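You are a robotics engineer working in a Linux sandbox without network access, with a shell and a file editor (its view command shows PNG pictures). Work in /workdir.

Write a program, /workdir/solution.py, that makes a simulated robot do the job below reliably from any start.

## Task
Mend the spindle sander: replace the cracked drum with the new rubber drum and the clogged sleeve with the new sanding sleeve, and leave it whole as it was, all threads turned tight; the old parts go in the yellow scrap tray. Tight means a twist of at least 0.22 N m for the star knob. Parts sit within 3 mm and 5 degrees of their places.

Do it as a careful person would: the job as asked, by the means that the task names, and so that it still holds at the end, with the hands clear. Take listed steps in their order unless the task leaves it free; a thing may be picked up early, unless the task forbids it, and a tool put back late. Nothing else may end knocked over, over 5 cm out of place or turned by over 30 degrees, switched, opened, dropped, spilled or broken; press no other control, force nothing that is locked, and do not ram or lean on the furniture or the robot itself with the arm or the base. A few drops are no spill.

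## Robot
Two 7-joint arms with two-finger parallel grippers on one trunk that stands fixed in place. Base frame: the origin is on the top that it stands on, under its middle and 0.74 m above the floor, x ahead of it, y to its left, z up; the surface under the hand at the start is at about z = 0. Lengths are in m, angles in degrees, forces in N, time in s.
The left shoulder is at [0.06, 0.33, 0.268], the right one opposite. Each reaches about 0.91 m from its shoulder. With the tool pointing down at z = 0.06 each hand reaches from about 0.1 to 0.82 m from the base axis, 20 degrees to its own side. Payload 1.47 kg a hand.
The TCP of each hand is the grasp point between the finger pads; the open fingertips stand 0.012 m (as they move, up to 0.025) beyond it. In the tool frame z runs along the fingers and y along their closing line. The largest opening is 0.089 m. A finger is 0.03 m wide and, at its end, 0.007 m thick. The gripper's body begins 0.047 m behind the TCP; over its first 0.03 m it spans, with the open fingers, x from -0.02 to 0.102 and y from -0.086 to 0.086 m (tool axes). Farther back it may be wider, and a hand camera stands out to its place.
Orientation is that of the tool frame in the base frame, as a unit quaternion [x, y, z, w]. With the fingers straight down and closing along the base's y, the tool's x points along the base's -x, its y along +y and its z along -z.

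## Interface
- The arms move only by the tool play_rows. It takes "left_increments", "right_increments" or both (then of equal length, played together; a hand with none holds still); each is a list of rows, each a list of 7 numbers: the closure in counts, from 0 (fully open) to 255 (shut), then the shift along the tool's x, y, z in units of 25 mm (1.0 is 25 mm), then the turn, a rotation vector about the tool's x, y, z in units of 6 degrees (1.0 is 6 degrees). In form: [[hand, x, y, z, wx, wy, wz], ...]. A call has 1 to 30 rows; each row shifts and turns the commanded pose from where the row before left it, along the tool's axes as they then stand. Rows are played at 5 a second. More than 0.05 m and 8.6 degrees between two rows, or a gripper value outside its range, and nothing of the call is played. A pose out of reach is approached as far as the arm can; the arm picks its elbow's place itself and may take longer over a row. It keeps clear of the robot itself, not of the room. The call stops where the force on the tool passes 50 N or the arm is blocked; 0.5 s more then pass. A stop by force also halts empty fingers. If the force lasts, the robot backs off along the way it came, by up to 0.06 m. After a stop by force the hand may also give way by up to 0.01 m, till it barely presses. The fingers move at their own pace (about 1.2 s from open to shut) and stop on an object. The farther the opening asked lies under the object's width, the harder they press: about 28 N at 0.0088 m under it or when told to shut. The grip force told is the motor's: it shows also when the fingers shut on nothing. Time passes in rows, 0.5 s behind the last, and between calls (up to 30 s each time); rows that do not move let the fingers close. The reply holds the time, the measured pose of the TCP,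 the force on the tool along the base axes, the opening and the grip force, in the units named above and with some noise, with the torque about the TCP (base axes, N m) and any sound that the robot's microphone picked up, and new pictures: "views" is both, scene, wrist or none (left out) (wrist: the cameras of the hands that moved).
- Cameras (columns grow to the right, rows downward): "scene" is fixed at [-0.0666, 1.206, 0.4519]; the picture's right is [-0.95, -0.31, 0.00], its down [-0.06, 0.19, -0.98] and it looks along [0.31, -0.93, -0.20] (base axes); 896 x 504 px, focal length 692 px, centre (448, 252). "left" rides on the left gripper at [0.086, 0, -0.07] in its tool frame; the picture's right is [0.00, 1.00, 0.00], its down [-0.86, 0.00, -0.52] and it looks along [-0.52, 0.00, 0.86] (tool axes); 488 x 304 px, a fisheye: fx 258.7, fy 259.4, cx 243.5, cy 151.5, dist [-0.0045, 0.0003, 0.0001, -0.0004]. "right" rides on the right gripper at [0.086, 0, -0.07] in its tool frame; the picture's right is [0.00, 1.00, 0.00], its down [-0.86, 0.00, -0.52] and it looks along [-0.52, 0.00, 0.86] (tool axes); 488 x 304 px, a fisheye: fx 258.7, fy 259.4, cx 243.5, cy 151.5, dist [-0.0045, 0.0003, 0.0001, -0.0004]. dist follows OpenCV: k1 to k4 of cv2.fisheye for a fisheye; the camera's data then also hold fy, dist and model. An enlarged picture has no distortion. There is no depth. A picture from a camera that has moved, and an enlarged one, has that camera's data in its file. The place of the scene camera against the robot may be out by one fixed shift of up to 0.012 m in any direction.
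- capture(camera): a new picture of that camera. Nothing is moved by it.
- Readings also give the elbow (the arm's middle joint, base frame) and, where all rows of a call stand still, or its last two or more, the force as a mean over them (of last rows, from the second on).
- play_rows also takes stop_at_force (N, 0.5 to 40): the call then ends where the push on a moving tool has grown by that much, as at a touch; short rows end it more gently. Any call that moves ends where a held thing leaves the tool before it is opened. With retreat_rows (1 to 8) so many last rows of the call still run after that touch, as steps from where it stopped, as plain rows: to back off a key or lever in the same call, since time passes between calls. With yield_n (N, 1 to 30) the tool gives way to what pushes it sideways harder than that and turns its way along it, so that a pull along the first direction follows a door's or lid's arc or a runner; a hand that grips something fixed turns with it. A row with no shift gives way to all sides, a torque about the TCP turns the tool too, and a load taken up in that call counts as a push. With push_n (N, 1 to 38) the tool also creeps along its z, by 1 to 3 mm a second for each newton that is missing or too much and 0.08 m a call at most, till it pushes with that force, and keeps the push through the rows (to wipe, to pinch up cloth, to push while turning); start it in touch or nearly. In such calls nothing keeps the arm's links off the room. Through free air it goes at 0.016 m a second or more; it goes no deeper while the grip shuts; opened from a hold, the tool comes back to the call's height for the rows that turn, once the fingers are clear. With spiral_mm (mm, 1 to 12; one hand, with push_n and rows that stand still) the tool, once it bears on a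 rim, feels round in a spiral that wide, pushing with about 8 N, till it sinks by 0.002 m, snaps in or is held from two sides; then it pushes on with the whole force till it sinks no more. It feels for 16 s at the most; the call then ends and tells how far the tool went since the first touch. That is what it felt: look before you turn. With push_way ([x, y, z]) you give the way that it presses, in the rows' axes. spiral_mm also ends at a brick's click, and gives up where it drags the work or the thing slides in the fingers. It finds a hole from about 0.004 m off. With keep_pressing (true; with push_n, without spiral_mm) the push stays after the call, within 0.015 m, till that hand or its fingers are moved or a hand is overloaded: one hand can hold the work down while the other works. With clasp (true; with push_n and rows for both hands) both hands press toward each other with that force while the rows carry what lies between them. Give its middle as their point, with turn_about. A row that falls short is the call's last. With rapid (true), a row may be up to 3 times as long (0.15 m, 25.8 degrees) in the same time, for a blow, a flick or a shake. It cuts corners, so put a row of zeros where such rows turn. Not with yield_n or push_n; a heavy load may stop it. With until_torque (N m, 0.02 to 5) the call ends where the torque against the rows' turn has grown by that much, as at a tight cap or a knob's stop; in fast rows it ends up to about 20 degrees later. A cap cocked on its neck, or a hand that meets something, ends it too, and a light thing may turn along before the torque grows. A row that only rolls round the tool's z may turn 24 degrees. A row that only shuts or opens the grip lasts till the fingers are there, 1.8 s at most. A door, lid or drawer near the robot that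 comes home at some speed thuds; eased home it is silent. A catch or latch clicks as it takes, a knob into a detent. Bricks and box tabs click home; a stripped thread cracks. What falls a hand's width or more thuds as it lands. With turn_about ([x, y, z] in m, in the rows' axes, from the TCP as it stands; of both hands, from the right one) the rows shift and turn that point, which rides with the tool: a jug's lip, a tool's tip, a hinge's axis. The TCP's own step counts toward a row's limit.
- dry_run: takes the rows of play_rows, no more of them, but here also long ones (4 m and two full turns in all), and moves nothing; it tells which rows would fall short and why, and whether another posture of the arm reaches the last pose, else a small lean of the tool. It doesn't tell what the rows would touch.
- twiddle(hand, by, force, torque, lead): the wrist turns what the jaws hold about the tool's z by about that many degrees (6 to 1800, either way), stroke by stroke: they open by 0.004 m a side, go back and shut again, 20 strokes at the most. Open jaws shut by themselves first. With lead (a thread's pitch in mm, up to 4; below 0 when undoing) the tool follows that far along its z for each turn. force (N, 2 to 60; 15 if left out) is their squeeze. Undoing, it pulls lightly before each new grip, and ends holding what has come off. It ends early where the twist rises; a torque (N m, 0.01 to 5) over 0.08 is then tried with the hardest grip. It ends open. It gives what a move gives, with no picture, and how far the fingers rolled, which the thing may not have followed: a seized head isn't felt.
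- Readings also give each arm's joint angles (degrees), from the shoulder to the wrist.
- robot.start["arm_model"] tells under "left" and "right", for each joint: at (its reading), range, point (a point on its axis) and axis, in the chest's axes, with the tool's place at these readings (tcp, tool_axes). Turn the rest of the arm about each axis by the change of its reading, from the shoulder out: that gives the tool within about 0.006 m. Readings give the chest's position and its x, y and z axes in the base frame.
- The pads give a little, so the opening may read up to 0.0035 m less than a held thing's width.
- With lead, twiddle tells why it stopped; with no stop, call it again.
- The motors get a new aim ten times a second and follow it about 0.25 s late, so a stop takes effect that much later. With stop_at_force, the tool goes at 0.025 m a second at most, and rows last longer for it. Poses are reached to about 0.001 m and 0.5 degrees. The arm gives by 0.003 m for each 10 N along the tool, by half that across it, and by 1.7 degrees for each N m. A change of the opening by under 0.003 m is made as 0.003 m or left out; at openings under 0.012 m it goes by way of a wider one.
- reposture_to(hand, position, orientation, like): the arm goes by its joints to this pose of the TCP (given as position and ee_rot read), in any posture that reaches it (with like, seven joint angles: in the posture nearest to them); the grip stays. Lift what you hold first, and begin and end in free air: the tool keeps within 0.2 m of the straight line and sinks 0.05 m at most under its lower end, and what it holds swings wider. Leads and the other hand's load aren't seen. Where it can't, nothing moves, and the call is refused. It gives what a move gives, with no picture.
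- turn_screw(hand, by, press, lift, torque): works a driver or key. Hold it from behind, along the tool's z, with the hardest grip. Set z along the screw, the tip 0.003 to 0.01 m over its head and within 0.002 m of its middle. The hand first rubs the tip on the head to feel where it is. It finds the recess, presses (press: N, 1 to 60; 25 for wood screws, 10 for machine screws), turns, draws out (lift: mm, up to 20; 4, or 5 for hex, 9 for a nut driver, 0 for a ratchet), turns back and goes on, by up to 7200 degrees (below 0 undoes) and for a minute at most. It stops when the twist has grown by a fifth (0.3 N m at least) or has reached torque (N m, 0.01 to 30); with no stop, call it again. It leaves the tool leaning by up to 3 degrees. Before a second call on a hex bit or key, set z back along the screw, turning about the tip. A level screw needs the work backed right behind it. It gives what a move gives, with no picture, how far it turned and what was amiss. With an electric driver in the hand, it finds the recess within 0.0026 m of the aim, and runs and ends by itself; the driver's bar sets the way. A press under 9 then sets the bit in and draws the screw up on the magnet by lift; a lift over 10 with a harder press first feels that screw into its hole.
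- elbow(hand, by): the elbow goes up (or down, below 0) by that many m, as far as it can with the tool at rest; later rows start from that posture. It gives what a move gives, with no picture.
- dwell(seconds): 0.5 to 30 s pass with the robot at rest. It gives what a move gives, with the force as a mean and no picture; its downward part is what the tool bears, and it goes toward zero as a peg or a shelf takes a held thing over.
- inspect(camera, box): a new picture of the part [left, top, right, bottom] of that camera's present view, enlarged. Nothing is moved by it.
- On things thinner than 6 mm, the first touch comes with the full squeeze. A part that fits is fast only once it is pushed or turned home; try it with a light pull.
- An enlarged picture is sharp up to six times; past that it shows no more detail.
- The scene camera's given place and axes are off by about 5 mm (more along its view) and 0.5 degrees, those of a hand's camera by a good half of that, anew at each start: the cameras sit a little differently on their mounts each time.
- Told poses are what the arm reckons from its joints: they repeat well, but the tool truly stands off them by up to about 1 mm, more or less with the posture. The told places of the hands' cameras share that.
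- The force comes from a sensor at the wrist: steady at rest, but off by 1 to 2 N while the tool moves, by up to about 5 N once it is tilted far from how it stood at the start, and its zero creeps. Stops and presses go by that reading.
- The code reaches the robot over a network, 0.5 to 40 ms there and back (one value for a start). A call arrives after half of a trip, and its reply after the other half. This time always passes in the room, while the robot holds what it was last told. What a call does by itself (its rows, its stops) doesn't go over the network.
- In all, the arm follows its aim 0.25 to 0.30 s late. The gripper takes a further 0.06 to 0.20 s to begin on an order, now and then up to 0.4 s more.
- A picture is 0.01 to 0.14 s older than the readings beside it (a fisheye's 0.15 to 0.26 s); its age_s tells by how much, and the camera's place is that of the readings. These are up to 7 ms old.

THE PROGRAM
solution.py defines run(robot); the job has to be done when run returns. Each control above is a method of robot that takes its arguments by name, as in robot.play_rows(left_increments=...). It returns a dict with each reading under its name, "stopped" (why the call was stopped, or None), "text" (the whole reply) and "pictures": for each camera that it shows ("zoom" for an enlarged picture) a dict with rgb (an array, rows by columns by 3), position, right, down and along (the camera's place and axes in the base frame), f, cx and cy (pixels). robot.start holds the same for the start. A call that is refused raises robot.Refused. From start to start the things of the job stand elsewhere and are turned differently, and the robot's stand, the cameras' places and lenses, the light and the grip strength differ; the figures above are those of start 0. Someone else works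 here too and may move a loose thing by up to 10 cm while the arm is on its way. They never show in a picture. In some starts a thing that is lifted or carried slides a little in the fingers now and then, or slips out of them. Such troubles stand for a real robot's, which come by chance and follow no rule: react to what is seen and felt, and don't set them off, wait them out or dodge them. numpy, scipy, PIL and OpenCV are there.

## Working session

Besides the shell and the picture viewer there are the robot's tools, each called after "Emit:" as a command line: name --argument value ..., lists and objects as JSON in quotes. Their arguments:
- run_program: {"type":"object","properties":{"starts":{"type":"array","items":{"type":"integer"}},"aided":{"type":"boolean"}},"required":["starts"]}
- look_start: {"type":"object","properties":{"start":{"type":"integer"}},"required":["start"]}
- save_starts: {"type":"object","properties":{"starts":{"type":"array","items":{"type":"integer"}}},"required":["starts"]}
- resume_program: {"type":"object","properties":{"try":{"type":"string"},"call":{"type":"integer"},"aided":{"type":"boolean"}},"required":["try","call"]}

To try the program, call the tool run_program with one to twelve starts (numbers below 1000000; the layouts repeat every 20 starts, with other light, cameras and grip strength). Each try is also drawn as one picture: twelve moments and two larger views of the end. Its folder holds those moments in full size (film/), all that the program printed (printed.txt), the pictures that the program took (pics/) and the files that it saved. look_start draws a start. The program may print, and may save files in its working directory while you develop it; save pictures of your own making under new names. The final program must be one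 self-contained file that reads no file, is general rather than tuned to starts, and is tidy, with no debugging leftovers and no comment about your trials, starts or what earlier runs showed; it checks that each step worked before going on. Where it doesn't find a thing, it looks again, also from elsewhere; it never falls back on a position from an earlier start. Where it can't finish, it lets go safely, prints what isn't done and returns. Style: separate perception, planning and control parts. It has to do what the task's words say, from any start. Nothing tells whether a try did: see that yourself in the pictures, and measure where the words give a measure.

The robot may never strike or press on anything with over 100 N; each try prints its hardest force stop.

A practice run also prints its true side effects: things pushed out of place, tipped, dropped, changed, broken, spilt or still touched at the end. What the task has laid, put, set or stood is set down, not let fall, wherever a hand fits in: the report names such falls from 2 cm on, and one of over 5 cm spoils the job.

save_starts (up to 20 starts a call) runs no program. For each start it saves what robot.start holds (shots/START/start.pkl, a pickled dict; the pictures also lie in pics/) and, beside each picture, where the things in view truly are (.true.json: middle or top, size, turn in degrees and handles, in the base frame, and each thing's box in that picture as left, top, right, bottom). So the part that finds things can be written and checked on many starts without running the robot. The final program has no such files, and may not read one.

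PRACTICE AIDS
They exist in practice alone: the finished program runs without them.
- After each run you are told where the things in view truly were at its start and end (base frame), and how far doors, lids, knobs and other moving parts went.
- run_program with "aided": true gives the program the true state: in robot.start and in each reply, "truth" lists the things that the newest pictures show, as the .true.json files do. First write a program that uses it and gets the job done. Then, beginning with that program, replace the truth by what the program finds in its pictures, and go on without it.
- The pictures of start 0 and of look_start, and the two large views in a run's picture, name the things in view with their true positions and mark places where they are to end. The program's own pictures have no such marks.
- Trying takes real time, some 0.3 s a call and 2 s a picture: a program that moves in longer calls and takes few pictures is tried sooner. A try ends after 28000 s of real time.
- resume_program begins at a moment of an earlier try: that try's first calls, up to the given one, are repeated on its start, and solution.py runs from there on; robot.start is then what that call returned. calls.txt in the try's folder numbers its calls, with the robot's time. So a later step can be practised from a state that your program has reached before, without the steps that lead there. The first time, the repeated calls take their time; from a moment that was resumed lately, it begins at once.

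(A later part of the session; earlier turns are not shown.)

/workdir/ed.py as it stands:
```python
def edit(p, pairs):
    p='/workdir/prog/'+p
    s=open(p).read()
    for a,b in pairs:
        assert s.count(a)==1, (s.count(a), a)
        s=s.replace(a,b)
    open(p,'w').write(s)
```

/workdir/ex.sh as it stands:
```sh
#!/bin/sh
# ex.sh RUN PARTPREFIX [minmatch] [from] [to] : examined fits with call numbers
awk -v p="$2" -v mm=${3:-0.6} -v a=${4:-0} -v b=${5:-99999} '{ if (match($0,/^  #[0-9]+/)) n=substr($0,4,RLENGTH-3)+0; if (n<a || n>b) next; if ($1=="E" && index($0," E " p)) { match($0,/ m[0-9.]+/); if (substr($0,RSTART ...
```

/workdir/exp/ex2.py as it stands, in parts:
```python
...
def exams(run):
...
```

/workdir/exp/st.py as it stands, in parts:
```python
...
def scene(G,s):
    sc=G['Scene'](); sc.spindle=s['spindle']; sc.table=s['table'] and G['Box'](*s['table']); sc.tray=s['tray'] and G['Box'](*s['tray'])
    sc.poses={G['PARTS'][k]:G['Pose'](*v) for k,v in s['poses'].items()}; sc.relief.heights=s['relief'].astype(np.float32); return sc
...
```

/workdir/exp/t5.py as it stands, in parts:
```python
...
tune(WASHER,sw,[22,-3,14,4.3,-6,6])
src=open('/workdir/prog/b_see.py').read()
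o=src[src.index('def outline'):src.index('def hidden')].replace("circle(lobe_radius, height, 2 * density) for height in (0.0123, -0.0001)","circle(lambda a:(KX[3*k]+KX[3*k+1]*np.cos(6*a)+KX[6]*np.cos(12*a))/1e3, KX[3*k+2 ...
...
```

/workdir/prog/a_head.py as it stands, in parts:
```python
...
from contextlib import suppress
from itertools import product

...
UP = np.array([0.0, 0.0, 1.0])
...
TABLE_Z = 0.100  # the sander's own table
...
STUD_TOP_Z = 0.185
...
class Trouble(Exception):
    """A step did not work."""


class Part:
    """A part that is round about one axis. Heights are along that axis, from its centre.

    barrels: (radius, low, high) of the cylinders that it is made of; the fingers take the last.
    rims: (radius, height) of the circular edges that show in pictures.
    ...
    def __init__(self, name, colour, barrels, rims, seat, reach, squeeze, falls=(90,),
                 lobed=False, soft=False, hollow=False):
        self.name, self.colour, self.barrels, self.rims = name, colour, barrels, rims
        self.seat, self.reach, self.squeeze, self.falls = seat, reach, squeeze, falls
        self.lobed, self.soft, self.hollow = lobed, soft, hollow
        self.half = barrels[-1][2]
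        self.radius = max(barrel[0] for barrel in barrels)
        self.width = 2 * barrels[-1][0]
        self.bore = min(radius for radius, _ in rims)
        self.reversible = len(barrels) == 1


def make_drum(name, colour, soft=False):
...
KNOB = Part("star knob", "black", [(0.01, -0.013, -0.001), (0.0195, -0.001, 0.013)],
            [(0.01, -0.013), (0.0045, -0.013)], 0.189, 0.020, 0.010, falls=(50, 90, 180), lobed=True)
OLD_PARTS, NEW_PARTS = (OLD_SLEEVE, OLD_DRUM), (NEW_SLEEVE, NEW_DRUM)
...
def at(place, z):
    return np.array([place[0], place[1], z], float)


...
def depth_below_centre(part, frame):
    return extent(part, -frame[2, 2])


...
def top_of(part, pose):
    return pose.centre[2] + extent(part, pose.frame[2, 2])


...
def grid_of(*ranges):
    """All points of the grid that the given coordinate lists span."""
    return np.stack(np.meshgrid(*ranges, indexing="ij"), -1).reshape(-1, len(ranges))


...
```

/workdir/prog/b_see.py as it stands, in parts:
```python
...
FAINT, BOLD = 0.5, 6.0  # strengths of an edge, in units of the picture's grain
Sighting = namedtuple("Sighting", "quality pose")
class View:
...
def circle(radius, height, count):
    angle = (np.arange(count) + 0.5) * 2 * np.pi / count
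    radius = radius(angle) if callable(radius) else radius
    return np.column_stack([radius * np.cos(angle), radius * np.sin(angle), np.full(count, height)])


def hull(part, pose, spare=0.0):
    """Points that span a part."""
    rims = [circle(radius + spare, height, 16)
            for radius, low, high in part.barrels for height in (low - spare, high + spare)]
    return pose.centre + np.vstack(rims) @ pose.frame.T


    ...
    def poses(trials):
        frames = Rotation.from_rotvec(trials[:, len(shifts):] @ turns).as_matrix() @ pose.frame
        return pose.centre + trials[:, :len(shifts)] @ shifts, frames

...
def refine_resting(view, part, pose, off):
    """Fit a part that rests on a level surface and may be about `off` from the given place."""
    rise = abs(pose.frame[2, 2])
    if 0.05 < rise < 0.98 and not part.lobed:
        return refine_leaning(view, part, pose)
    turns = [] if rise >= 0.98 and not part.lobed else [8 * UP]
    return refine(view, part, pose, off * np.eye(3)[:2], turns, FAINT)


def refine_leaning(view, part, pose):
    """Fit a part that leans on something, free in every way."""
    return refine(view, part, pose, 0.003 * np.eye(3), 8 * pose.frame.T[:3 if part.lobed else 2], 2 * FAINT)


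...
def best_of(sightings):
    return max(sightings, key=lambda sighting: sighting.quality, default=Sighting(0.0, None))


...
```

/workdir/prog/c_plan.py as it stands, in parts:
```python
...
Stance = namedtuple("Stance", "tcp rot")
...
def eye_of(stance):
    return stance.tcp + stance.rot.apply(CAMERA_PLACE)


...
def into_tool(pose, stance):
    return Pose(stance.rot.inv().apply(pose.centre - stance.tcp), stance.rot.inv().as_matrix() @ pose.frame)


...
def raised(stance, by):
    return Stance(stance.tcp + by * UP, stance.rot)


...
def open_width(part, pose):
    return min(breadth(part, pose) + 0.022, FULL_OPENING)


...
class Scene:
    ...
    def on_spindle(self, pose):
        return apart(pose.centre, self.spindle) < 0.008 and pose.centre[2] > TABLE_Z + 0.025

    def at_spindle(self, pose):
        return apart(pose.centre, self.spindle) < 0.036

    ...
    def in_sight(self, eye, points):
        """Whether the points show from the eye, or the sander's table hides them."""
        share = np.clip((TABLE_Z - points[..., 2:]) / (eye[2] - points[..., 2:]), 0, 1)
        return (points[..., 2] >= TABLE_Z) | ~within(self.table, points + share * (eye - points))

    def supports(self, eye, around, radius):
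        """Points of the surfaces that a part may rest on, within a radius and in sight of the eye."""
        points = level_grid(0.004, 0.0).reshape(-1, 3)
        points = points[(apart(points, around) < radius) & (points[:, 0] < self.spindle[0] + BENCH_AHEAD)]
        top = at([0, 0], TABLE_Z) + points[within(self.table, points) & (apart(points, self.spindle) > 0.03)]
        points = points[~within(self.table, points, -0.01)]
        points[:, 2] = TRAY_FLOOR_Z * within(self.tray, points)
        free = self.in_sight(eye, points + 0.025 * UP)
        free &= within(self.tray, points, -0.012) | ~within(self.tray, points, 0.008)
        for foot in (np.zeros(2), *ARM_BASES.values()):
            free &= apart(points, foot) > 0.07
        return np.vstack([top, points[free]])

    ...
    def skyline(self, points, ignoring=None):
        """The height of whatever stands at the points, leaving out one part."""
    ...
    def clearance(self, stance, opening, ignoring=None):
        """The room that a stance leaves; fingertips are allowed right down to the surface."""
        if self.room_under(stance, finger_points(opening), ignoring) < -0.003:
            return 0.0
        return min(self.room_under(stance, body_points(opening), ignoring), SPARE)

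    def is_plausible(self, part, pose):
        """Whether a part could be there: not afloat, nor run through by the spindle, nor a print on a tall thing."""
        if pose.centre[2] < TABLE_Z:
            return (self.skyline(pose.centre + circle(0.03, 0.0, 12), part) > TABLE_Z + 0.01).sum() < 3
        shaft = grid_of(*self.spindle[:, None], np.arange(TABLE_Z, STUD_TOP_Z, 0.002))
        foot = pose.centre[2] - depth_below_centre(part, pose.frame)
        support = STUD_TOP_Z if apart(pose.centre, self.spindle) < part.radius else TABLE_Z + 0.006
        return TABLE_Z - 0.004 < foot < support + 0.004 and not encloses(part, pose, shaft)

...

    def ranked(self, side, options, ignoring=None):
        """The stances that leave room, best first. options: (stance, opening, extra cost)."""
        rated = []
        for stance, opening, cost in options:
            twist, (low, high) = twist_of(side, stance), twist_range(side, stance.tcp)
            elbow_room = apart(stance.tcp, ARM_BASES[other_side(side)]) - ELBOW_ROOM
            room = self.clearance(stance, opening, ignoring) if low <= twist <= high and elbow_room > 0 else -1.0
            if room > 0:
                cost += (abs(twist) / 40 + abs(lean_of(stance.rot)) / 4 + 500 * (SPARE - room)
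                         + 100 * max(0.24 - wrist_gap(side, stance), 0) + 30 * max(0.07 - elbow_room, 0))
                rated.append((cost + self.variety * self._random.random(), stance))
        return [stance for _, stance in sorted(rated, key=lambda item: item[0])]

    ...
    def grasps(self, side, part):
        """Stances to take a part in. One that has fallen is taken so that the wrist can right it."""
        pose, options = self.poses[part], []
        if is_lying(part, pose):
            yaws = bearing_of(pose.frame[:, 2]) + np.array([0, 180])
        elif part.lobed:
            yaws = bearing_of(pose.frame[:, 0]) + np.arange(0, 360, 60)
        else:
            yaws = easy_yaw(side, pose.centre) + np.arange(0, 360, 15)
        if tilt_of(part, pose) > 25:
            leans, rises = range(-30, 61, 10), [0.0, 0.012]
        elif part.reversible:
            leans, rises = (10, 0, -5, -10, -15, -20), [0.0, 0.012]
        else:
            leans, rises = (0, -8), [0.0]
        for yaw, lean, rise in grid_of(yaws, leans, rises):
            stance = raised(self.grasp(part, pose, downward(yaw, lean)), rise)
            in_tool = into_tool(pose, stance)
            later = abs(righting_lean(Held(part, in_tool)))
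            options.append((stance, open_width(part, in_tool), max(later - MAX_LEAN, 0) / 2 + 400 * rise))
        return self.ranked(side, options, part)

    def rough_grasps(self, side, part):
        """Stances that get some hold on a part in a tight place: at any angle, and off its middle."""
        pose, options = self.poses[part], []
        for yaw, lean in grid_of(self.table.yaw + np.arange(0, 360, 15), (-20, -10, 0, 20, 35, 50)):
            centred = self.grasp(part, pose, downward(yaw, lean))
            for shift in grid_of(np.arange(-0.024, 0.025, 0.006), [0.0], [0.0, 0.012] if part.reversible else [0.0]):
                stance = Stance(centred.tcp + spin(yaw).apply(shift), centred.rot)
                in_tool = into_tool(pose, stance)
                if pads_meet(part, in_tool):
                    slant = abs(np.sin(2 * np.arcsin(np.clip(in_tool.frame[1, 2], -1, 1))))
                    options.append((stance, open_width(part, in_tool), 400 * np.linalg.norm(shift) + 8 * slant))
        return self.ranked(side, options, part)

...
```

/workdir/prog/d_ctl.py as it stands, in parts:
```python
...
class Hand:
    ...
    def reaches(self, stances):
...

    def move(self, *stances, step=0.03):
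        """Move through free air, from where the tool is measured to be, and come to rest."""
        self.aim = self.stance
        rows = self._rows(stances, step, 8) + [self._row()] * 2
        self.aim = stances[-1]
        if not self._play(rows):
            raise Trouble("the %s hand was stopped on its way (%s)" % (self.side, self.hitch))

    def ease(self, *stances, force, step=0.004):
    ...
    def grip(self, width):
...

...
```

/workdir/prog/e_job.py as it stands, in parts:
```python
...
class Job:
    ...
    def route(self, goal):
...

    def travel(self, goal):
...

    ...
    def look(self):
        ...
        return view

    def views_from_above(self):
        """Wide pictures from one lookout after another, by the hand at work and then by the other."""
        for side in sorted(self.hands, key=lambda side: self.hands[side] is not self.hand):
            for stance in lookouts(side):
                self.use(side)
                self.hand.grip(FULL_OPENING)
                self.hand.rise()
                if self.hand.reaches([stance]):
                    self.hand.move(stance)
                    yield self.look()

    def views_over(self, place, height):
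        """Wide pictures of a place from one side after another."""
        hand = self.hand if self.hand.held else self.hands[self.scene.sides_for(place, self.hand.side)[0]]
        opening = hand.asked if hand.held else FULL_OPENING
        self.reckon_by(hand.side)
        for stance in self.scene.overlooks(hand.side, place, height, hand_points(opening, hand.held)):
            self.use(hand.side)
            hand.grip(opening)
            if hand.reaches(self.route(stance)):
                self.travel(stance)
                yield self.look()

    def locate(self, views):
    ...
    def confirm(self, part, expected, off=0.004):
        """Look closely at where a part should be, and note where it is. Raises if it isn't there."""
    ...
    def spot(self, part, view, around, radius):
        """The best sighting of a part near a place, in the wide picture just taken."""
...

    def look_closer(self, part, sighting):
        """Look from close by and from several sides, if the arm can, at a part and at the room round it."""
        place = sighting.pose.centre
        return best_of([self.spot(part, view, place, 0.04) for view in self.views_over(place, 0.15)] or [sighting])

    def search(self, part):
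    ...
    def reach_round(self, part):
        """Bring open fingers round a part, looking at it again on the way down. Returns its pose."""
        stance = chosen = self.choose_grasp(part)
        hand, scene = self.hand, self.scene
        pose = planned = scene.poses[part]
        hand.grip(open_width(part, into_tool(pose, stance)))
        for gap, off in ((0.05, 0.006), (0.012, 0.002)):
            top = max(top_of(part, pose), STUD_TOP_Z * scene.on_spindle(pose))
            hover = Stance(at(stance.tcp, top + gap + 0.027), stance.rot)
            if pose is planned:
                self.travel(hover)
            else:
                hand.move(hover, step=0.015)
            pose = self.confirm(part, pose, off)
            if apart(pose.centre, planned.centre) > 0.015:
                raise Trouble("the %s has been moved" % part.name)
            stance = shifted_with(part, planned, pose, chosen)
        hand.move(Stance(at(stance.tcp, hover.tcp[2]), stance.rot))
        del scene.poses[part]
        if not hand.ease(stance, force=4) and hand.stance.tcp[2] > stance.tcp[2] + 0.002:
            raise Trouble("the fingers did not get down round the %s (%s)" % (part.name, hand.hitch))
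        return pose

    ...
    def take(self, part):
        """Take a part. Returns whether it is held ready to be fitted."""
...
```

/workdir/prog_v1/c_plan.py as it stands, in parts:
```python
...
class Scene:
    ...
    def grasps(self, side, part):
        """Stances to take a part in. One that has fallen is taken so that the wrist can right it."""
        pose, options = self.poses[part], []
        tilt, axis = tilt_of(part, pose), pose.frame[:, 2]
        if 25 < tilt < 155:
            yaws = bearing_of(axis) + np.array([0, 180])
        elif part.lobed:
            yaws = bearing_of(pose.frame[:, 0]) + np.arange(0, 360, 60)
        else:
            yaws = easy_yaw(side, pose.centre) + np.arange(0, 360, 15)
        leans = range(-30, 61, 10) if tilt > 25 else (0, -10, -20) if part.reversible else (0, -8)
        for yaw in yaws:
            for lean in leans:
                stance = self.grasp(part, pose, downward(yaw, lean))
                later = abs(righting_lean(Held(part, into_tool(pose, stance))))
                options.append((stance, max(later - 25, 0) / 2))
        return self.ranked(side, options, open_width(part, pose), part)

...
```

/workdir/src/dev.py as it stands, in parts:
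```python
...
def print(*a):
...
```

```bash
cd /workdir; cat > exp/t3.py <<'P'
from exp.ex2 import *
refine=G['refine']; UP=G['UP']; FAINT=G['FAINT']; m=G['match_of']
rows=[]
for run,lim in (('031_start122',800),('031_start121',3000),('031_start123',3000),('031_start124',400)):
    k=0
    for n,part,v,sc,guess,fit,chain,t in exams(run):
        if n>lim: break
        if part.name!='star knob' or not t or not G['is_lying'](part,guess) or sc.at_spindle(guess): continue
        if m(v,part,fit)<0.5: continue
        ax=guess.frame[:,2]
        a=refine(v,part,guess,0.002*np.eye(3)[:2],[8*UP,15*ax],FAINT)
        b=refine(v,part,guess,0.003*np.eye(3),[8*guess.frame[:,0],8*guess.frame[:,1],15*ax],2*FAINT)
        err=[np.linalg.norm(np.array(t['centre'])-f.centre)*1000 for f in (fit,a,b)]
        print(run[-3:],n,'true tilt',t['tilt'],'guess %.0f'%G['tilt_of'](part,guess),' '.join('m%.2f e%3.0f t%3.0f |'%(m(v,part,f),e,G['tilt_of'](part,f)) for f,e in zip((fit,a,b),err)),chain[2])
P
timeout 550 python3 -m exp.t3 > exp/t3.out; wc -l exp/t3.out; awk '{e=$9; if (e=="e") e=$10; else e=substr(e,2); if (e+0<8) print}' exp/t3.out | cut -c1-120 | head -70
```

```text
147 exp/t3.out
122 239 true tilt 45 guess 50 m0.56 e  2 t 50 | m0.65 e  2 t 51 | m0.64 e  8 t 41 | search
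122 280 true tilt 45 guess 50 m0.53 e  2 t 50 | m0.53 e  1 t 50 | m0.78 e  4 t 43 | search
122 296 true tilt 45 guess 50 m0.63 e  1 t 50 | m0.67 e  2 t 50 | m0.75 e  5 t 43 | search
122 355 true tilt 45 guess 50 m0.53 e  2 t 50 | m0.66 e  1 t 52 | m0.87 e  3 t 47 | search
122 362 true tilt 45 guess 45 m0.55 e  2 t 45 | m0.80 e  1 t 48 | m0.84 e  1 t 45 | search
122 391 true tilt 45 guess 50 m0.52 e  1 t 50 | m0.57 e  2 t 50 | m0.63 e  1 t 44 | search
122 396 true tilt 45 guess 70 m0.56 e  4 t 70 | m0.58 e  4 t 70 | m0.63 e  4 t 55 | search
122 399 true tilt 45 guess 45 m0.56 e  2 t 45 | m0.72 e  0 t 44 | m0.74 e  3 t 42 | search
122 411 true tilt 45 guess 50 m0.59 e  2 t 50 | m0.67 e  2 t 50 | m0.76 e 10 t 43 | search
122 420 true tilt 45 guess 45 m0.63 e  1 t 45 | m0.74 e  1 t 44 | m0.75 e  3 t 43 | search
122 453 true tilt 45 guess 50 m0.57 e  2 t 50 | m0.62 e  2 t 50 | m0.69 e  3 t 54 | search
122 460 true tilt 45 guess 45 m0.61 e  1 t 45 | m0.69 e  1 t 44 | m0.74 e 10 t 42 | search
122 491 true tilt 45 guess 45 m0.53 e  0 t 45 | m0.80 e  2 t 42 | m0.84 e  1 t 44 | search
122 535 true tilt 45 guess 45 m0.51 e  2 t 45 | m0.67 e  1 t 46 | m0.85 e  3 t 44 | search
122 547 true tilt 45 guess 50 m0.51 e  4 t 50 | m0.68 e  2 t 52 | m0.84 e  1 t 46 | search
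122 551 true tilt 45 guess 45 m0.51 e  4 t 45 | m0.76 e  2 t 47 | m0.70 e 10 t 19 | search
122 562 true tilt 45 guess 50 m0.56 e  1 t 50 | m0.64 e  3 t 50 | m0.67 e  2 t 54 | search
122 569 true tilt 45 guess 45 m0.59 e  1 t 45 | m0.67 e  1 t 45 | m0.75 e  3 t 42 | search
122 602 true tilt 45 guess 45 m0.50 e  0 t 45 | m0.83 e  1 t 42 | m0.83 e  1 t 43 | search
122 616 true tilt 45 guess 50 m0.54 e  1 t 50 | m0.54 e  2 t 51 | m0.77 e  8 t 43 | search
122 623 true tilt 45 guess 70 m0.55 e  3 t 70 | m0.55 e  3 t 70 | m0.77 e  7 t 43 | search
122 625 true tilt 45 guess 45 m0.57 e  1 t 45 | m0.76 e  1 t 44 | m0.77 e  5 t 42 | search
122 639 true tilt 45 guess 50 m0.62 e  1 t 50 | m0.69 e  2 t 51 | m0.75 e  2 t 44 | search
122 648 true tilt 45 guess 45 m0.64 e  2 t 45 | m0.73 e  2 t 44 | m0.72 e  5 t 44 | search
122 669 true tilt 45 guess 50 m0.51 e  2 t 50 | m0.73 e  1 t 53 | m0.89 e  1 t 44 | look_closer
122 672 true tilt 45 guess 45 m0.54 e  2 t 45 | m0.81 e  0 t 49 | m0.86 e  1 t 45 | look_closer
122 738 true tilt 45 guess 45 m0.58 e  1 t 45 | m0.83 e  0 t 47 | m0.87 e  0 t 46 | search
122 766 true tilt 45 guess 50 m0.52 e  2 t 50 | m0.60 e  2 t 51 | m0.78 e  4 t 43 | search
122 772 true tilt 45 guess 70 m0.55 e  3 t 70 | m0.56 e  3 t 70 | m0.67 e  6 t 58 | search
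122 775 true tilt 45 guess 45 m0.56 e  1 t 45 | m0.72 e  1 t 44 | m0.77 e  2 t 43 | search
122 793 true tilt 45 guess 50 m0.51 e  2 t 50 | m0.73 e  1 t 52 | m0.87 e  1 t 44 | look_closer
122 800 true tilt 45 guess 45 m0.58 e  2 t 45 | m0.84 e  1 t 48 | m0.88 e  1 t 46 | look_closer
121 217 true tilt 180 guess 50 m0.60 e  4 t 50 | m0.66 e  4 t 51 | m0.74 e  4 t 27 | search
121 253 true tilt 180 guess 50 m0.57 e  7 t 50 | m0.56 e  3 t 51 | m0.85 e  1 t 21 | look_closer
121 254 true tilt 180 guess 50 m0.50 e  7 t 50 | m0.52 e  5 t 52 | m0.68 e  7 t 39 | look_closer
121 268 true tilt 180 guess 50 m0.50 e  6 t 50 | m0.51 e  6 t 50 | m0.52 e 10 t 49 | look_closer
121 269 true tilt 180 guess 50 m0.57 e  3 t 50 | m0.57 e  3 t 50 | m0.70 e  9 t 39 | look_closer
121 270 true tilt 180 guess 50 m0.53 e  7 t 50 | m0.53 e  8 t 50 | m0.86 e  2 t 22 | look_closer
121 531 true tilt 0 guess 50 m0.56 e  4 t 50 | m0.58 e  4 t 50 | m0.82 e  3 t 29 | search
121 554 true tilt 0 guess 50 m0.51 e  5 t 50 | m0.59 e  5 t 51 | m0.78 e  6 t 30 | look_closer
121 594 true tilt 50 guess 50 m0.79 e  1 t 50 | m0.80 e  2 t 50 | m0.80 e  2 t 50 | search
121 611 true tilt 50 guess 50 m0.87 e  1 t 50 | m0.89 e  1 t 50 | m0.91 e  2 t 53 | look_closer
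121 617 true tilt 50 guess 50 m0.77 e  1 t 50 | m0.77 e  1 t 50 | m0.76 e  1 t 50 | look_closer
121 631 true tilt 50 guess 50 m0.79 e  1 t 50 | m0.80 e  1 t 50 | m0.82 e  2 t 52 | take
121 633 true tilt 50 guess 50 m0.83 e  1 t 50 | m0.83 e  1 t 50 | m0.83 e  1 t 51 | take
121 652 true tilt 90 guess 90 m0.79 e  1 t 90 | m0.79 e  1 t 90 | m0.82 e  3 t 89 | search
121 663 true tilt 90 guess 90 m0.81 e  1 t 90 | m0.81 e  1 t 90 | m0.83 e  3 t 90 | look_closer
121 676 true tilt 90 guess 90 m0.77 e  1 t 90 | m0.78 e  1 t 90 | m0.81 e  1 t 84 | look_closer
121 687 true tilt 90 guess 90 m0.83 e  1 t 90 | m0.84 e  1 t 90 | m0.88 e  5 t 89 | look_closer
121 698 true tilt 90 guess 90 m0.85 e  1 t 90 | m0.86 e  1 t 90 | m0.88 e  4 t 89 | take
121 700 true tilt 90 guess 90 m0.85 e  1 t 90 | m0.86 e  1 t 90 | m0.87 e  3 t 89 | take
121 721 true tilt 90 guess 90 m0.80 e  1 t 90 | m0.81 e  1 t 90 | m0.79 e  1 t 90 | search
121 734 true tilt 90 guess 90 m0.72 e  1 t 90 | m0.73 e  1 t 90 | m0.74 e  2 t 90 | look_closer
121 744 true tilt 90 guess 90 m0.70 e  1 t 90 | m0.71 e  1 t 90 | m0.76 e  2 t 90 | look_closer
121 756 true tilt 90 guess 90 m0.72 e  1 t 90 | m0.73 e  1 t 90 | m0.75 e  2 t 91 | look_closer
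121 869 true tilt 90 guess 90 m0.75 e  1 t 90 | m0.75 e  1 t 90 | m0.78 e  4 t 89 | search
121 885 true tilt 90 guess 90 m0.79 e  1 t 90 | m0.79 e  1 t 90 | m0.81 e  2 t 89 | look_closer
121 904 true tilt 90 guess 90 m0.83 e  1 t 90 | m0.85 e  1 t 90 | m0.86 e  0 t 92 | look_closer
121 924 true tilt 90 guess 90 m0.78 e  1 t 90 | m0.79 e  1 t 90 | m0.82 e  2 t 86 | look_closer
121 927 true tilt 90 guess 70 m0.54 e  2 t 70 | m0.56 e  2 t 70 | m0.79 e  1 t 90 | look_closer
121 928 true tilt 90 guess 70 m0.51 e  6 t 70 | m0.59 e  6 t 69 | m0.53 e 13 t 69 | look_closer
121 941 true tilt 90 guess 90 m0.59 e  1 t 90 | m0.62 e  1 t 90 | m0.63 e  3 t 97 | take
121 943 true tilt 90 guess 90 m0.61 e  1 t 90 | m0.64 e  1 t 90 | m0.73 e  3 t 99 | take
121 970 true tilt 0 guess 45 m0.60 e  5 t 45 | m0.61 e  5 t 45 | m0.88 e  8 t 26 | search
121 978 true tilt 0 guess 50 m0.56 e  5 t 50 | m0.57 e  5 t 50 | m0.75 e  5 t 33 | look_closer
121 984 true tilt 0 guess 45 m0.61 e  5 t 45 | m0.61 e  5 t 46 | m0.75 e  4 t 32 | look_closer
121 993 true tilt 0 guess 50 m0.55 e  4 t 50 | m0.62 e  4 t 51 | m0.77 e  5 t 30 | look_closer
121 1000 true tilt 0 guess 45 m0.59 e  4 t 45 | m0.62 e  4 t 46 | m0.77 e  8 t 35 | look_closer
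121 1016 true tilt 0 guess 45 m0.53 e  5 t 45 | m0.61 e  5 t 46 | m0.68 e  6 t 32 | look_closer
123 163 true tilt 90 guess 50 m0.51 e  4 t 50 | m0.61 e  5 t 48 | m0.63 e  1 t 48 | search
```

```bash
cd /workdir; cp -r prog prog_v5; cat > /tmp/e.py <<'P'
from ed import edit
edit('a_head.py', [
('''    """A step did not work."""

''','''    """A step did not work."""


class OutOfReach(Trouble):
    """An arm fell short of where it was sent."""

'''),
('falls=(50, 90, 180)','falls=(47, 90, 180)'),
])
edit('b_see.py', [
('''    rise = abs(pose.frame[2, 2])
    if 0.05 < rise < 0.98 and not part.lobed:
        return refine_leaning(view, part, pose)
    turns = [] if rise >= 0.98 and not part.lobed else [8 * UP]
    return refine(view, part, pose, off * np.eye(3)[:2], turns, FAINT)
''','''    axis = pose.frame[:, 2]
    if abs(axis[2]) >= 0.98:
        turns = [8 * UP] if part.lobed else []
    elif part.lobed:
        turns = [8 * UP, 15 * axis, 3 * np.cross(UP, axis)]
    elif abs(axis[2]) <= 0.05:
        turns = [8 * UP]
    else:
        return refine_leaning(view, part, pose)
    return refine(view, part, pose, off * np.eye(3)[:2], turns, FAINT)
'''),
])
edit('c_plan.py', [
('''        """Whether a part could be there: not afloat, nor run through by the spindle, nor a print on a tall thing."""
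        if pose.centre[2] < TABLE_Z:
            return (self.skyline(pose.centre + circle(0.03, 0.0, 12), part) > TABLE_Z + 0.01).sum() < 3
        shaft = grid_of(*self.spindle[:, None], np.arange(TABLE_Z, STUD_TOP_Z, 0.002))
        foot = pose.centre[2] - depth_below_centre(part, pose.frame)
''','''        """Whether a part could be there: not sunk, afloat or run through by the spindle, nor a print on a tall thing."""
        foot = pose.centre[2] - depth_below_centre(part, pose.frame)
        if pose.centre[2] < TABLE_Z:
            tall = self.skyline(pose.centre + circle(0.03, 0.0, 12), part) > TABLE_Z + 0.01
            return foot > -0.005 and tall.sum() < 3
        shaft = grid_of(*self.spindle[:, None], np.arange(TABLE_Z, STUD_TOP_Z, 0.002))
'''),
('''            leans, rises = range(-30, 61, 10), [0.0, 0.012]
        elif part.reversible:
            leans, rises = (10, 0, -5, -10, -15, -20), [0.0, 0.012]
        else:
            leans, rises = (0, -8), [0.0]
        for yaw, lean, rise in grid_of(yaws, leans, rises):
''','''            leans = range(-30, 61, 10)
        else:
            leans = (10, 0, -5, -10, -15, -20) if part.reversible else (0, -8)
        for yaw, lean, rise in grid_of(yaws, leans, part.rises):
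'''),
('[0.0], [0.0, 0.012] if part.reversible else [0.0]):','[0.0], part.rises):'),
])
edit('a_head.py', [
('''        self.reversible = len(barrels) == 1
''','''        self.reversible = len(barrels) == 1
        self.rises = (0.0, 0.012) if self.reversible else (0.0,)  # how much higher than usual it can be taken
''')])
edit('d_ctl.py', [
('''            raise Trouble("the %s hand was stopped on its way (%s)" % (self.side, self.hitch))
''','''            kind = OutOfReach if "out of reach" in self.hitch else Trouble
            raise kind("the %s hand was stopped on its way (%s)" % (self.side, self.hitch))
''')])
edit('e_job.py', [
('''    def views_from_above(self):
''','''    def look_from(self, route):
        """Yield a wide picture from the end of a route, or from as near as the arm gets; none if it is beyond reach."""
        if self.hand.reaches(route):
            with suppress(OutOfReach):
                self.hand.move(*route)
            yield self.look()

    def views_from_above(self):
'''),
('''                if self.hand.reaches([stance]):
                    self.hand.move(stance)
                    yield self.look()
''','''                yield from self.look_from([stance])
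'''),
('''            if hand.reaches(self.route(stance)):
                self.travel(stance)
                yield self.look()
''','''            yield from self.look_from(self.route(stance))
'''),
('''    def look_closer(self, part, sighting):
        """Look from close by and from several sides, if the arm can, at a part and at the room round it."""
        place = sighting.pose.centre
        return best_of([self.spot(part, view, place, 0.04) for view in self.views_over(place, 0.15)] or [sighting])
''','''    def look_closer(self, part, glimpse):
        """Look from close by and from several sides at a part and at the room round it.

        The glimpse from afar counts for less, but a good one holds where no close view is to be had.
        """
        place = glimpse.pose.centre
        sightings = [self.spot(part, view, place, 0.04) for view in self.views_over(place, 0.15)]
        return best_of(sightings + [Sighting(glimpse.quality - 0.1, glimpse.pose)])
'''),
])
P
python3 - < /tmp/e.py; cat exp/inject.py; ./build.sh dev
```

```text
# ---- fault injection (development only)
import zlib as _z, os as _os
_PLAN = __PLAN__
def _run(robot):
    seed = _z.crc32(np.ascontiguousarray(robot.start['pictures']['scene']['rgb']).tobytes())
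    rng = np.random.default_rng(seed)
    carries = [(KNOB, 0), (WASHER, 0), (OLD_SLEEVE, 0), (OLD_DRUM, 0), (NEW_DRUM, 0), (NEW_SLEEVE, 0), (WASHER, 1), (KNOB, 1)]
    picks = rng.choice(_PLAN['carries'], _PLAN['count'], replace=False)
    todo = {carries[i]: list(rng.uniform(*_PLAN.get('frac', (0.1, 0.9)), _PLAN.get('times', 1))) for i in picks}
    print('INJECT', [(p.name, k, np.round(f, 2).tolist()) for (p, k), f in todo.items()])
    plain = Job.travel
    def travel(self, goal):
        hand = self.hand
        if hand.held:
            key = (hand.held.part, int(NEW_SLEEVE in self.scene.poses and self.scene.on_spindle(self.scene.poses[NEW_SLEEVE]) and hand.held.part in (KNOB, WASHER)))
            if todo.get(key) and tilt_of(hand.held.part, out_of_tool(hand.held.pose, hand.stance)) < 25:
                frac = todo[key].pop()
                if _PLAN.get('zone'):
                    sc = self.scene
                    for _ in range(300):
                        spot = sc.table.centre + rng.uniform(-1, 1, 2) * (TABLE_HALF + 0.06)
                        if within(sc.table, spot, 0.024) or within(sc.tray, spot, 0.02) or any(apart(spot, p.centre) < 0.05 for p in sc.poses.values()): continue
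                        st = stance_over(hand.held, downward(easy_yaw(hand.side, spot) + rng.uniform(-100, 100), lean_of(hand.aim.rot) + rng.uniform(-1, 1) * _PLAN['zone']), spot, 0.11)
                        if sc.ranked(hand.side, [(st, 0.06, 0)]) and self.first_in_reach([st]): break
                    plain(self, st)
                    asked = hand.asked; hand.grip(hand.opening + 0.012); hand.grip(asked)
                    raise Trouble('INJECTED drop of %s' % key[0].name)
                hand.aim = hand.stance
                rows = hand._rows(self.route(goal), 0.03, 8)
                k = int(np.clip(frac * len(rows), 1, min(len(rows) - 1, 26)))
                asked = hand.asked; hand.asked = hand.opening + 0.012
                opened = hand._row()[0]
                rows = rows[:k] + [[opened] + r[1:] for r in rows[k:k + 3]]
                hand._play(rows)
                hand.aim = hand.stance
                hand.grip(asked)
                raise Trouble('INJECTED drop of %s' % key[0].name)
        return plain(self, goal)
    Job.travel = travel
    plain_search = Job.search
    def search(self, part):
        pose = plain_search(self, part); t = robot.truth.get(part.name)
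        _log('   FOUND #%d %s %s tilt %.0f true %s' % (robot.n, part.name, pose.centre.round(3), tilt_of(part, pose), t and (t['centre'], t['tilt'])))
        return pose
    Job.search = search
    job = Job(robot)
    steps = job.steps()[:_PLAN.get('steps', 99)]
    try:
        while steps:
            steps[0][1]()
            _log("Done: " + steps.pop(0)[0])
    except job.setbacks as trouble:
        print("Giving up:", trouble)
        print("Not done:", "; ".join(name for name, _ in steps))
    print('END', [p.name for p in todo for p in p[:1]] and len(steps))
1925 solution.py
```

Emit:
run_program --starts '[123]' --aided true

```text
start 123: the program ran to its end; ended at 908 s after 616 calls; force stops 0; side effects: none; picture: runs/032_start123/film.png
truly, at the start (base frame, m): new rubber drum middle [0.374, 0.276, 0.03], turned 75.0 degrees; new sanding sleeve middle [0.191, 0.287, 0.03], turned -52.0 degrees; clamp washer middle [0.215, 0.08, 0.17], turned -90.0 degrees; star knob middle [0.215, 0.08, 0.189], turned -90.0 degrees; clogged sleeve middle [0.215, 0.08, 0.134], turned -90.0 degrees; yellow scrap tray top [0.22, -0.175, 0.004], turned -90.0 degrees; spindle sander middle [0.22, 0.08, 0.093], turned -90.0 degrees; leaflet middle [0.461, -0.233, 0.133], turned -99.0 degrees
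truly, at the end (base frame, m): new rubber drum middle [0.215, 0.08, 0.134], turned 26.0 degrees; new sanding sleeve middle [0.216, 0.08, 0.134], turned 146.0 degrees; clamp washer middle [0.215, 0.08, 0.17], turned -90.0 degrees; star knob middle [0.215, 0.08, 0.189], turned 114.0 degrees; cracked drum middle [0.256, -0.223, 0.034], turned -132.0 degrees; clogged sleeve middle [0.243, -0.144, 0.034], turned -114.0 degrees; yellow scrap tray top [0.22, -0.175, 0.004], turned -90.0 degrees; yellow scrap tray middle [0.22, -0.175, 0.018], turned -90.0 degrees; leaflet middle [0.461, -0.233, 0.133], turned -99.0 degrees; spindle sander middle [0.22, 0.08, 0.093], turned -90.0 degrees
Done: find the sander, the tray and the new parts
Done: take off the star knob
Done: take off the clamp washer
Done: put the clogged sleeve in the tray
Done: put the cracked drum in the tray
Done: fit the new rubber drum
Trying again: the new sanding sleeve is not where it was expected
Trying again: the new sanding sleeve is not where it was expected
Trying again: the new sanding sleeve is not where it was expected
Trying again: the new sanding sleeve is not where it was expected
Trying again: the new sanding sleeve is not where it was expected
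Done: fit the new sanding sleeve
Done: refit the clamp washer
Done: screw the star knob on tight
Done: see that both old parts are in the tray
```

```bash
cd /workdir; ./ex.sh 032_start123 "new sand" 0.7 | sed -n 8,70p; grep -n "CONF\|confirm" runs/032_start123/log.txt | grep "new sand" | cut -c1-120
```

```text
Done: take off the star knob
Done: take off the clamp washer
Done: put the clogged sleeve in the tray
Done: put the cracked drum in the tray
Done: fit the new rubber drum
#255 [0.19 0.286 0.03 ] tilt 0 m0.97 b0.75 c1.00 err 1 CONF
#257 [0.184 0.293 0.03 ] tilt 0 m0.18 b0.04 c0.00 err 90 CONF
Trying again: the new sanding sleeve is not where it was expected
#264 [0.231 0.215 0.03 ] tilt 0 m0.95 b0.77 c1.00 err 1 search/attempt
#265 [0.232 0.218 0.03 ] tilt 0 m0.70 b0.40 c1.00 err 1 search/attempt
#270 [0.232 0.215 0.03 ] tilt 0 m0.96 b0.74 c1.00 err 0 close
#271 [0.231 0.215 0.03 ] tilt 0 m0.96 b0.75 c1.00 err 1 close
#283 [0.23 0.215 0.03 ] tilt 0 m0.39 b0.24 c0.00 err 1 CONF
Trying again: the new sanding sleeve is not where it was expected
#296 [0.231 0.215 0.03 ] tilt 0 m0.97 b0.77 c1.00 err 1 search/attempt
#297 [0.231 0.215 0.03 ] tilt 0 m0.97 b0.77 c1.00 err 1 search/attempt
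#303 [0.231 0.215 0.03 ] tilt 0 m0.96 b0.76 c1.00 err 1 close
#304 [0.231 0.215 0.03 ] tilt 0 m0.96 b0.76 c1.00 err 1 close
#316 [0.231 0.216 0.03 ] tilt 0 m0.37 b0.25 c0.00 err 1 CONF
Trying again: the new sanding sleeve is not where it was expected
#330 [0.231 0.215 0.03 ] tilt 0 m0.97 b0.76 c1.00 err 1 search/attempt
#331 [0.231 0.215 0.03 ] tilt 0 m0.96 b0.76 c1.00 err 1 search/attempt
#337 [0.231 0.215 0.03 ] tilt 0 m0.97 b0.76 c1.00 err 1 close
#338 [0.231 0.215 0.03 ] tilt 0 m0.96 b0.76 c1.00 err 1 close
#350 [0.231 0.216 0.03 ] tilt 0 m0.38 b0.24 c0.00 err 1 CONF
Trying again: the new sanding sleeve is not where it was expected
#364 [0.231 0.215 0.03 ] tilt 0 m0.96 b0.74 c1.00 err 1 search/attempt
#365 [0.231 0.215 0.03 ] tilt 0 m0.97 b0.77 c1.00 err 1 search/attempt
#371 [0.232 0.215 0.03 ] tilt 0 m0.96 b0.76 c1.00 err 0 close
#372 [0.231 0.215 0.03 ] tilt 0 m0.96 b0.75 c1.00 err 1 close
#384 [0.231 0.216 0.03 ] tilt 0 m0.41 b0.26 c0.00 err 1 CONF
Trying again: the new sanding sleeve is not where it was expected
#397 [0.231 0.215 0.03 ] tilt 0 m0.97 b0.77 c1.00 err 1 search/attempt
#398 [0.231 0.215 0.03 ] tilt 0 m0.96 b0.76 c1.00 err 1 search/attempt
#404 [0.231 0.215 0.03 ] tilt 0 m0.97 b0.76 c1.00 err 1 close
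#405 [0.231 0.215 0.03 ] tilt 0 m0.97 b0.76 c1.00 err 1 close
#418 [0.231 0.215 0.03 ] tilt 0 m0.95 b0.74 c1.00 err 1 CONF
#420 [0.231 0.215 0.03 ] tilt 0 m0.95 b0.72 c1.00 err 1 CONF
#433 [0.175 0.138 0.13 ] tilt 0 m0.98 b0.84 c1.00 err 1 CONF
#438 [0.175 0.138 0.13 ] tilt 0 m0.98 b0.83 c1.00 err 1 search/attempt
#446 [0.175 0.138 0.13 ] tilt 0 m0.98 b0.84 c1.00 err 1 close
#452 [0.175 0.138 0.13 ] tilt 0 m0.98 b0.82 c1.00 err 1 close
#458 [0.175 0.137 0.13 ] tilt 0 m0.98 b0.79 c1.00 err 1 close
#462 [0.175 0.138 0.13 ] tilt 0 m0.98 b0.84 c1.00 err 1 CONF
#464 [0.175 0.138 0.13 ] tilt 0 m0.96 b0.79 c1.00 err 1 CONF
#477 [0.216 0.08 0.134] tilt 0 m0.95 b0.81 c1.00 err 0 CONF
#485 [0.216 0.081 0.134] tilt 0 m0.97 b0.84 c1.00 err 0 search/attempt
#486 [0.217 0.079 0.134] tilt 4 m0.90 b0.69 c0.87 err 1 search/attempt
#493 [0.215 0.081 0.134] tilt 0 m0.97 b0.83 c1.00 err 0 close
#494 [0.216 0.081 0.134] tilt 0 m0.97 b0.83 c1.00 err 0 close
#502 [0.215 0.081 0.134] tilt 0 m0.97 b0.83 c1.00 err 1 close
#503 [0.215 0.081 0.134] tilt 0 m0.98 b0.83 c1.00 err 1 close
#510 [0.216 0.081 0.134] tilt 0 m0.98 b0.83 c1.00 err 1 close
#511 [0.215 0.082 0.133] tilt 5 m0.90 b0.68 c0.99 err 1 close
#512 [0.216 0.083 0.134] tilt 3 m0.90 b0.71 c0.96 err 2 close
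Done: fit the new sanding sleeve
Done: refit the clamp washer
Done: screw the star knob on tight
Done: see that both old parts are in the tray
311:      E new sanding sleeve [0.19  0.286 0.03 ] tilt 0 m0.97 b0.75 c1.00 err 1 confirm/reach_round/take/attempt
315:      E new sanding sleeve [0.184 0.293 0.03 ] tilt 0 m0.18 b0.04 c0.00 err 90 confirm/reach_round/take/attempt
342:      E new sanding sleeve [0.23  0.215 0.03 ] tilt 0 m0.39 b0.24 c0.00 err 1 confirm/reach_round/take/attempt
378:      E new sanding sleeve [0.231 0.216 0.03 ] tilt 0 m0.37 b0.25 c0.00 err 1 confirm/reach_round/take/attempt
416:      E new sanding sleeve [0.231 0.216 0.03 ] tilt 0 m0.38 b0.24 c0.00 err 1 confirm/reach_round/take/attempt
454:      E new sanding sleeve [0.231 0.216 0.03 ] tilt 0 m0.41 b0.26 c0.00 err 1 confirm/reach_round/take/attempt
491:      E new sanding sleeve [0.231 0.215 0.03 ] tilt 0 m0.95 b0.74 c1.00 err 1 confirm/reach_round/take/attempt
494:      E new sanding sleeve [0.231 0.215 0.03 ] tilt 0 m0.95 b0.72 c1.00 err 1 confirm/reach_round/take/attempt
512:      E new sanding sleeve [0.175 0.138 0.13 ] tilt 0 m0.98 b0.84 c1.00 err 1 confirm/let_go/set_down/attempt
545:      E new sanding sleeve [0.175 0.138 0.13 ] tilt 0 m0.98 b0.84 c1.00 err 1 confirm/reach_round/take/attempt
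548:      E new sanding sleeve [0.175 0.138 0.13 ] tilt 0 m0.96 b0.79 c1.00 err 1 confirm/reach_round/take/attempt
567:      E new sanding sleeve [0.216 0.08  0.134] tilt 0 m0.95 b0.81 c1.00 err 0 confirm/let_go/slide_on/attempt
```

```bash
cd /workdir; cat > /tmp/e.py <<'P'
from ed import edit
edit('c_plan.py', [
('''    def supports(self, eye, around, radius):
''','''    def is_hidden(self, part, stance):
        """Whether the sander's table hides much of a part from the camera."""
        return self.in_sight(eye_of(stance), hull(part, self.poses[part])).mean() < 0.7

    def supports(self, eye, around, radius):
'''),
('''    def ranked(self, side, options, ignoring=None):
        """The stances that leave room, best first. options: (stance, opening, extra cost)."""
''','''    def ranked(self, side, options, target=None):
        """The stances that leave room, best first. options: (stance, opening, extra cost); target: a part to take."""
'''),
('self.clearance(stance, opening, ignoring) if low','self.clearance(stance, opening, target) if low'),
('''+ 30 * max(0.07 - elbow_room, 0))
''','''+ 30 * max(0.07 - elbow_room, 0))
                cost += 6 if target and self.is_hidden(target, raised(stance, 0.04)) else 0
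'''),
])
edit('e_job.py', [
('''        hand.grip(open_width(part, into_tool(pose, stance)))
        for gap, off in ((0.05, 0.006), (0.012, 0.002)):
            top = max(top_of(part, pose), STUD_TOP_Z * scene.on_spindle(pose))
            hover = Stance(at(stance.tcp, top + gap + 0.027), stance.rot)
            if pose is planned:
                self.travel(hover)
            else:
                hand.move(hover, step=0.015)
            pose = self.confirm(part, pose, off)
''','''        self.last_seen[part] = pose.centre
        hand.grip(open_width(part, into_tool(pose, stance)))
        for go, gap, off in ((self.travel, 0.05, 0.006), (partial(hand.move, step=0.015), 0.012, 0.002)):
            top = max(top_of(part, pose), STUD_TOP_Z * scene.on_spindle(pose))
            hover = Stance(at(stance.tcp, top + gap + 0.027), stance.rot)
            go(hover)
            if not scene.is_hidden(part, hover):
                pose = self.confirm(part, pose, off)
'''),
])
edit('a_head.py', [('from itertools import product','from functools import partial\nfrom itertools import product')])
P
python3 - < /tmp/e.py; ./build.sh dev; cat troubles.py | head -30; grep -l "not where it was expected\|has been moved" runs/0[012]*/printed.txt | tr '\n' ' '
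```

```text
1930 solution.py
"""List what the world did in runs: moves of loose things, slides and slips in the fingers."""
import sys, pickle, glob, numpy as np
from scipy.spatial.transform import Rotation
for path in sorted(sum((glob.glob('/workdir/runs/%s*/log.pkl' % a) for a in sys.argv[1:]), [])):
    L = pickle.load(open(path, 'rb')); out = []; last = {}; intool = {}; state = None
    for n, name, kw, tag, d, tr in L:
        if 'left_position' in d: state = d
        if d.get('stopped') and 'left the tool' in d['stopped']: out.append('#%d SLIP' % n)
        if d.get('heard'): out.append('#%d heard %s' % (n, d['heard']))
        for t in d.get('truth', []):
            if 'centre' not in t or 'board' in t['name']: continue
            c = np.array(t['centre']); k = t['name']; holder = None
            for side in ('left', 'right'):
                R = Rotation.from_quat(state[side + '_ee_rot']); loc = R.inv().apply(c - state[side + '_position'])
                if state[side + '_grasp_force'] > 3 and np.linalg.norm(loc) < 0.045 and abs(loc[1]) < 0.005: holder = side; break
            if holder and not (np.linalg.norm(c[:2] - last.get('S', c)[:2]) < 0.003 and c[2] < 0.2):
                if k in intool and (np.abs(loc - intool[k][0]).max() > 0.0025 or abs(t['tilt'] - intool[k][1]) > 3):
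                    out.append('#%d slide %s %s tilt %s->%s' % (n, k, np.round(1000 * (loc - intool[k][0]), 1), intool[k][1], t['tilt']))
                intool[k] = (loc, t['tilt'])
            elif not holder:
                if k in last and not last[k][1] and np.linalg.norm(c - last[k][0]) > 0.004:
                    out.append('#%d moved %s %s -> %s tilt %s' % (n, k, last[k][0].tolist(), c.tolist(), t['tilt']))
                intool.pop(k, None)
            if k == 'star knob': last.setdefault('S', c)
            last[k] = (c, holder)
    print(path.split('/')[-2], '; '.join(out))
runs/015_start22/printed.txt runs/015_start29/printed.txt runs/015_start34/printed.txt runs/015_start38/printed.txt runs/015_start46/printed.txt runs/015_start47/printed.txt runs/015_start50/printed.txt runs/017_start37/printed.txt runs/020_start68/printed.txt runs/021_start71/printed.txt runs/021_start76/printed.txt runs/022_start69/printed.txt runs/022_start76/printed.txt runs/022_start86/printed.txt runs/022_start88/printed.txt runs/023_start82/printed.txt runs/023_start83/printed.txt runs/023_start90/printed.txt runs/023_start93/printed.txt runs/024_start81/printed.txt runs/024_start84/printed.txt runs/025_start85/printed.txt runs/025_start88/printed.txt runs/025_start89/printed.txt runs/025_start90/printed.txt runs/026_start102/printed.txt runs/029_start110/printed.txt runs/029_start115/printed.txt runs/029_start116/printed.txt runs/029_start117/printed.txt 
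```

Emit:
run_program --starts '[123]' --aided true

```text
start 123: the program ran to its end; ended at 604 s after 375 calls; force stops 0; side effects: none; picture: runs/033_start123/film.png
truly, at the start (base frame, m): new rubber drum middle [0.374, 0.276, 0.03], turned 75.0 degrees; new sanding sleeve middle [0.191, 0.287, 0.03], turned -52.0 degrees; clamp washer middle [0.215, 0.08, 0.17], turned -90.0 degrees; star knob middle [0.215, 0.08, 0.189], turned -90.0 degrees; clogged sleeve middle [0.215, 0.08, 0.134], turned -90.0 degrees; yellow scrap tray top [0.22, -0.175, 0.004], turned -90.0 degrees; spindle sander middle [0.22, 0.08, 0.093], turned -90.0 degrees; leaflet middle [0.461, -0.233, 0.133], turned -99.0 degrees
truly, at the end (base frame, m): new rubber drum middle [0.215, 0.08, 0.134], turned 23.0 degrees; new sanding sleeve middle [0.215, 0.08, 0.134], turned -104.0 degrees; clamp washer middle [0.215, 0.08, 0.17], turned -90.0 degrees; star knob middle [0.215, 0.08, 0.189], turned 115.0 degrees; cracked drum middle [0.251, -0.224, 0.034], turned -131.0 degrees; clogged sleeve middle [0.238, -0.144, 0.034], turned -114.0 degrees; yellow scrap tray top [0.22, -0.175, 0.004], turned -90.0 degrees; yellow scrap tray middle [0.22, -0.175, 0.018], turned -90.0 degrees; leaflet middle [0.461, -0.233, 0.133], turned -99.0 degrees; spindle sander middle [0.22, 0.08, 0.093], turned -90.0 degrees
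Done: find the sander, the tray and the new parts
Done: take off the star knob
Done: take off the clamp washer
Done: put the clogged sleeve in the tray
Done: put the cracked drum in the tray
Done: fit the new rubber drum
Done: fit the new sanding sleeve
Done: refit the clamp washer
Done: screw the star knob on tight
Done: see that both old parts are in the tray
```

```bash
cd /workdir; python3 troubles.py 033 032 031_start123 | cut -c1-600; grep "new sand" runs/033_start123/log.txt | cut -c1-130 | head -20
```

```text
031_start123 #437 moved new sanding sleeve [0.191, 0.287, 0.03] -> [0.164, 0.237, 0.03] tilt 0; #438 moved new sanding sleeve [0.164, 0.237, 0.03] -> [0.161, 0.231, 0.03] tilt 0; #439 moved new sanding sleeve [0.161, 0.231, 0.03] -> [0.155, 0.22, 0.03] tilt 0
032_start123 #256 moved new sanding sleeve [0.191, 0.287, 0.03] -> [0.232, 0.216, 0.03] tilt 0
033_start123 
      E new sanding sleeve [0.186 0.288 0.03 ] tilt 0 m0.96 b0.78 c1.00 err 5 pick_out/spot/search/survey
      E new sanding sleeve [0.185 0.288 0.03 ] tilt 0 m0.96 b0.78 c1.00 err 5 pick_out/spot/search/survey
      E new sanding sleeve [0.245 0.195 0.13 ] tilt 0 m0.42 b0.21 c0.51 err 145 pick_out/spot/search/survey
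      E new sanding sleeve [0.186 0.274 0.022] tilt 90 m0.51 b0.32 c0.67 err 16 pick_out/spot/search/survey
      E new sanding sleeve [0.211 0.081 0.134] tilt 0 m0.61 b0.43 c0.00 err 232 pick_out/spot/search/survey
      E new sanding sleeve [0.19  0.286 0.03 ] tilt 0 m0.98 b0.81 c1.00 err 1 pick_out/spot/look_closer/search
      E new sanding sleeve [0.206 0.279 0.03 ] tilt 0 m0.26 b0.08 c1.00 err 16 pick_out/spot/look_closer/search
      E new sanding sleeve [0.189 0.286 0.03 ] tilt 0 m0.98 b0.81 c1.00 err 1 pick_out/spot/look_closer/search
      E new sanding sleeve [0.185 0.273 0.03 ] tilt 0 m0.39 b0.15 c1.00 err 15 pick_out/spot/look_closer/search
      E new sanding sleeve [0.19  0.286 0.03 ] tilt 0 m0.96 b0.74 c1.00 err 1 confirm/reach_round/take/attempt
      E new sanding sleeve [0.19  0.287 0.03 ] tilt 0 m0.96 b0.72 c1.00 err 1 confirm/reach_round/take/attempt
        T new sanding sleeve [0.19, 0.286, 0.03] yaw -52.0 tilt 0  in tool [ 9.6  0.4 25.4]
        T new sanding sleeve [0.191, 0.287, 0.039] yaw -52.0 tilt 0  in tool [10.4 -0.5 25.8]
        T new sanding sleeve [0.215, 0.079, 0.234] yaw -106.0 tilt 0  in tool [10.2  0.  25.4]
        T new sanding sleeve [0.216, 0.079, 0.222] yaw -106.0 tilt 0  in tool [10.2  0.2 26.1]
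        T new sanding sleeve [0.216, 0.079, 0.168] yaw -104.0 tilt 2  in tool [ 9.3 -0.  24.8]
        T new sanding sleeve [0.215, 0.08, 0.134] yaw -104.0 tilt 0  in tool [ 8.2  0.4 24.1]
      E new sanding sleeve [0.216 0.08  0.134] tilt 0 m0.92 b0.80 c1.00 err 0 confirm/let_go/slide_on/attempt
Done: fit the new sanding sleeve
```

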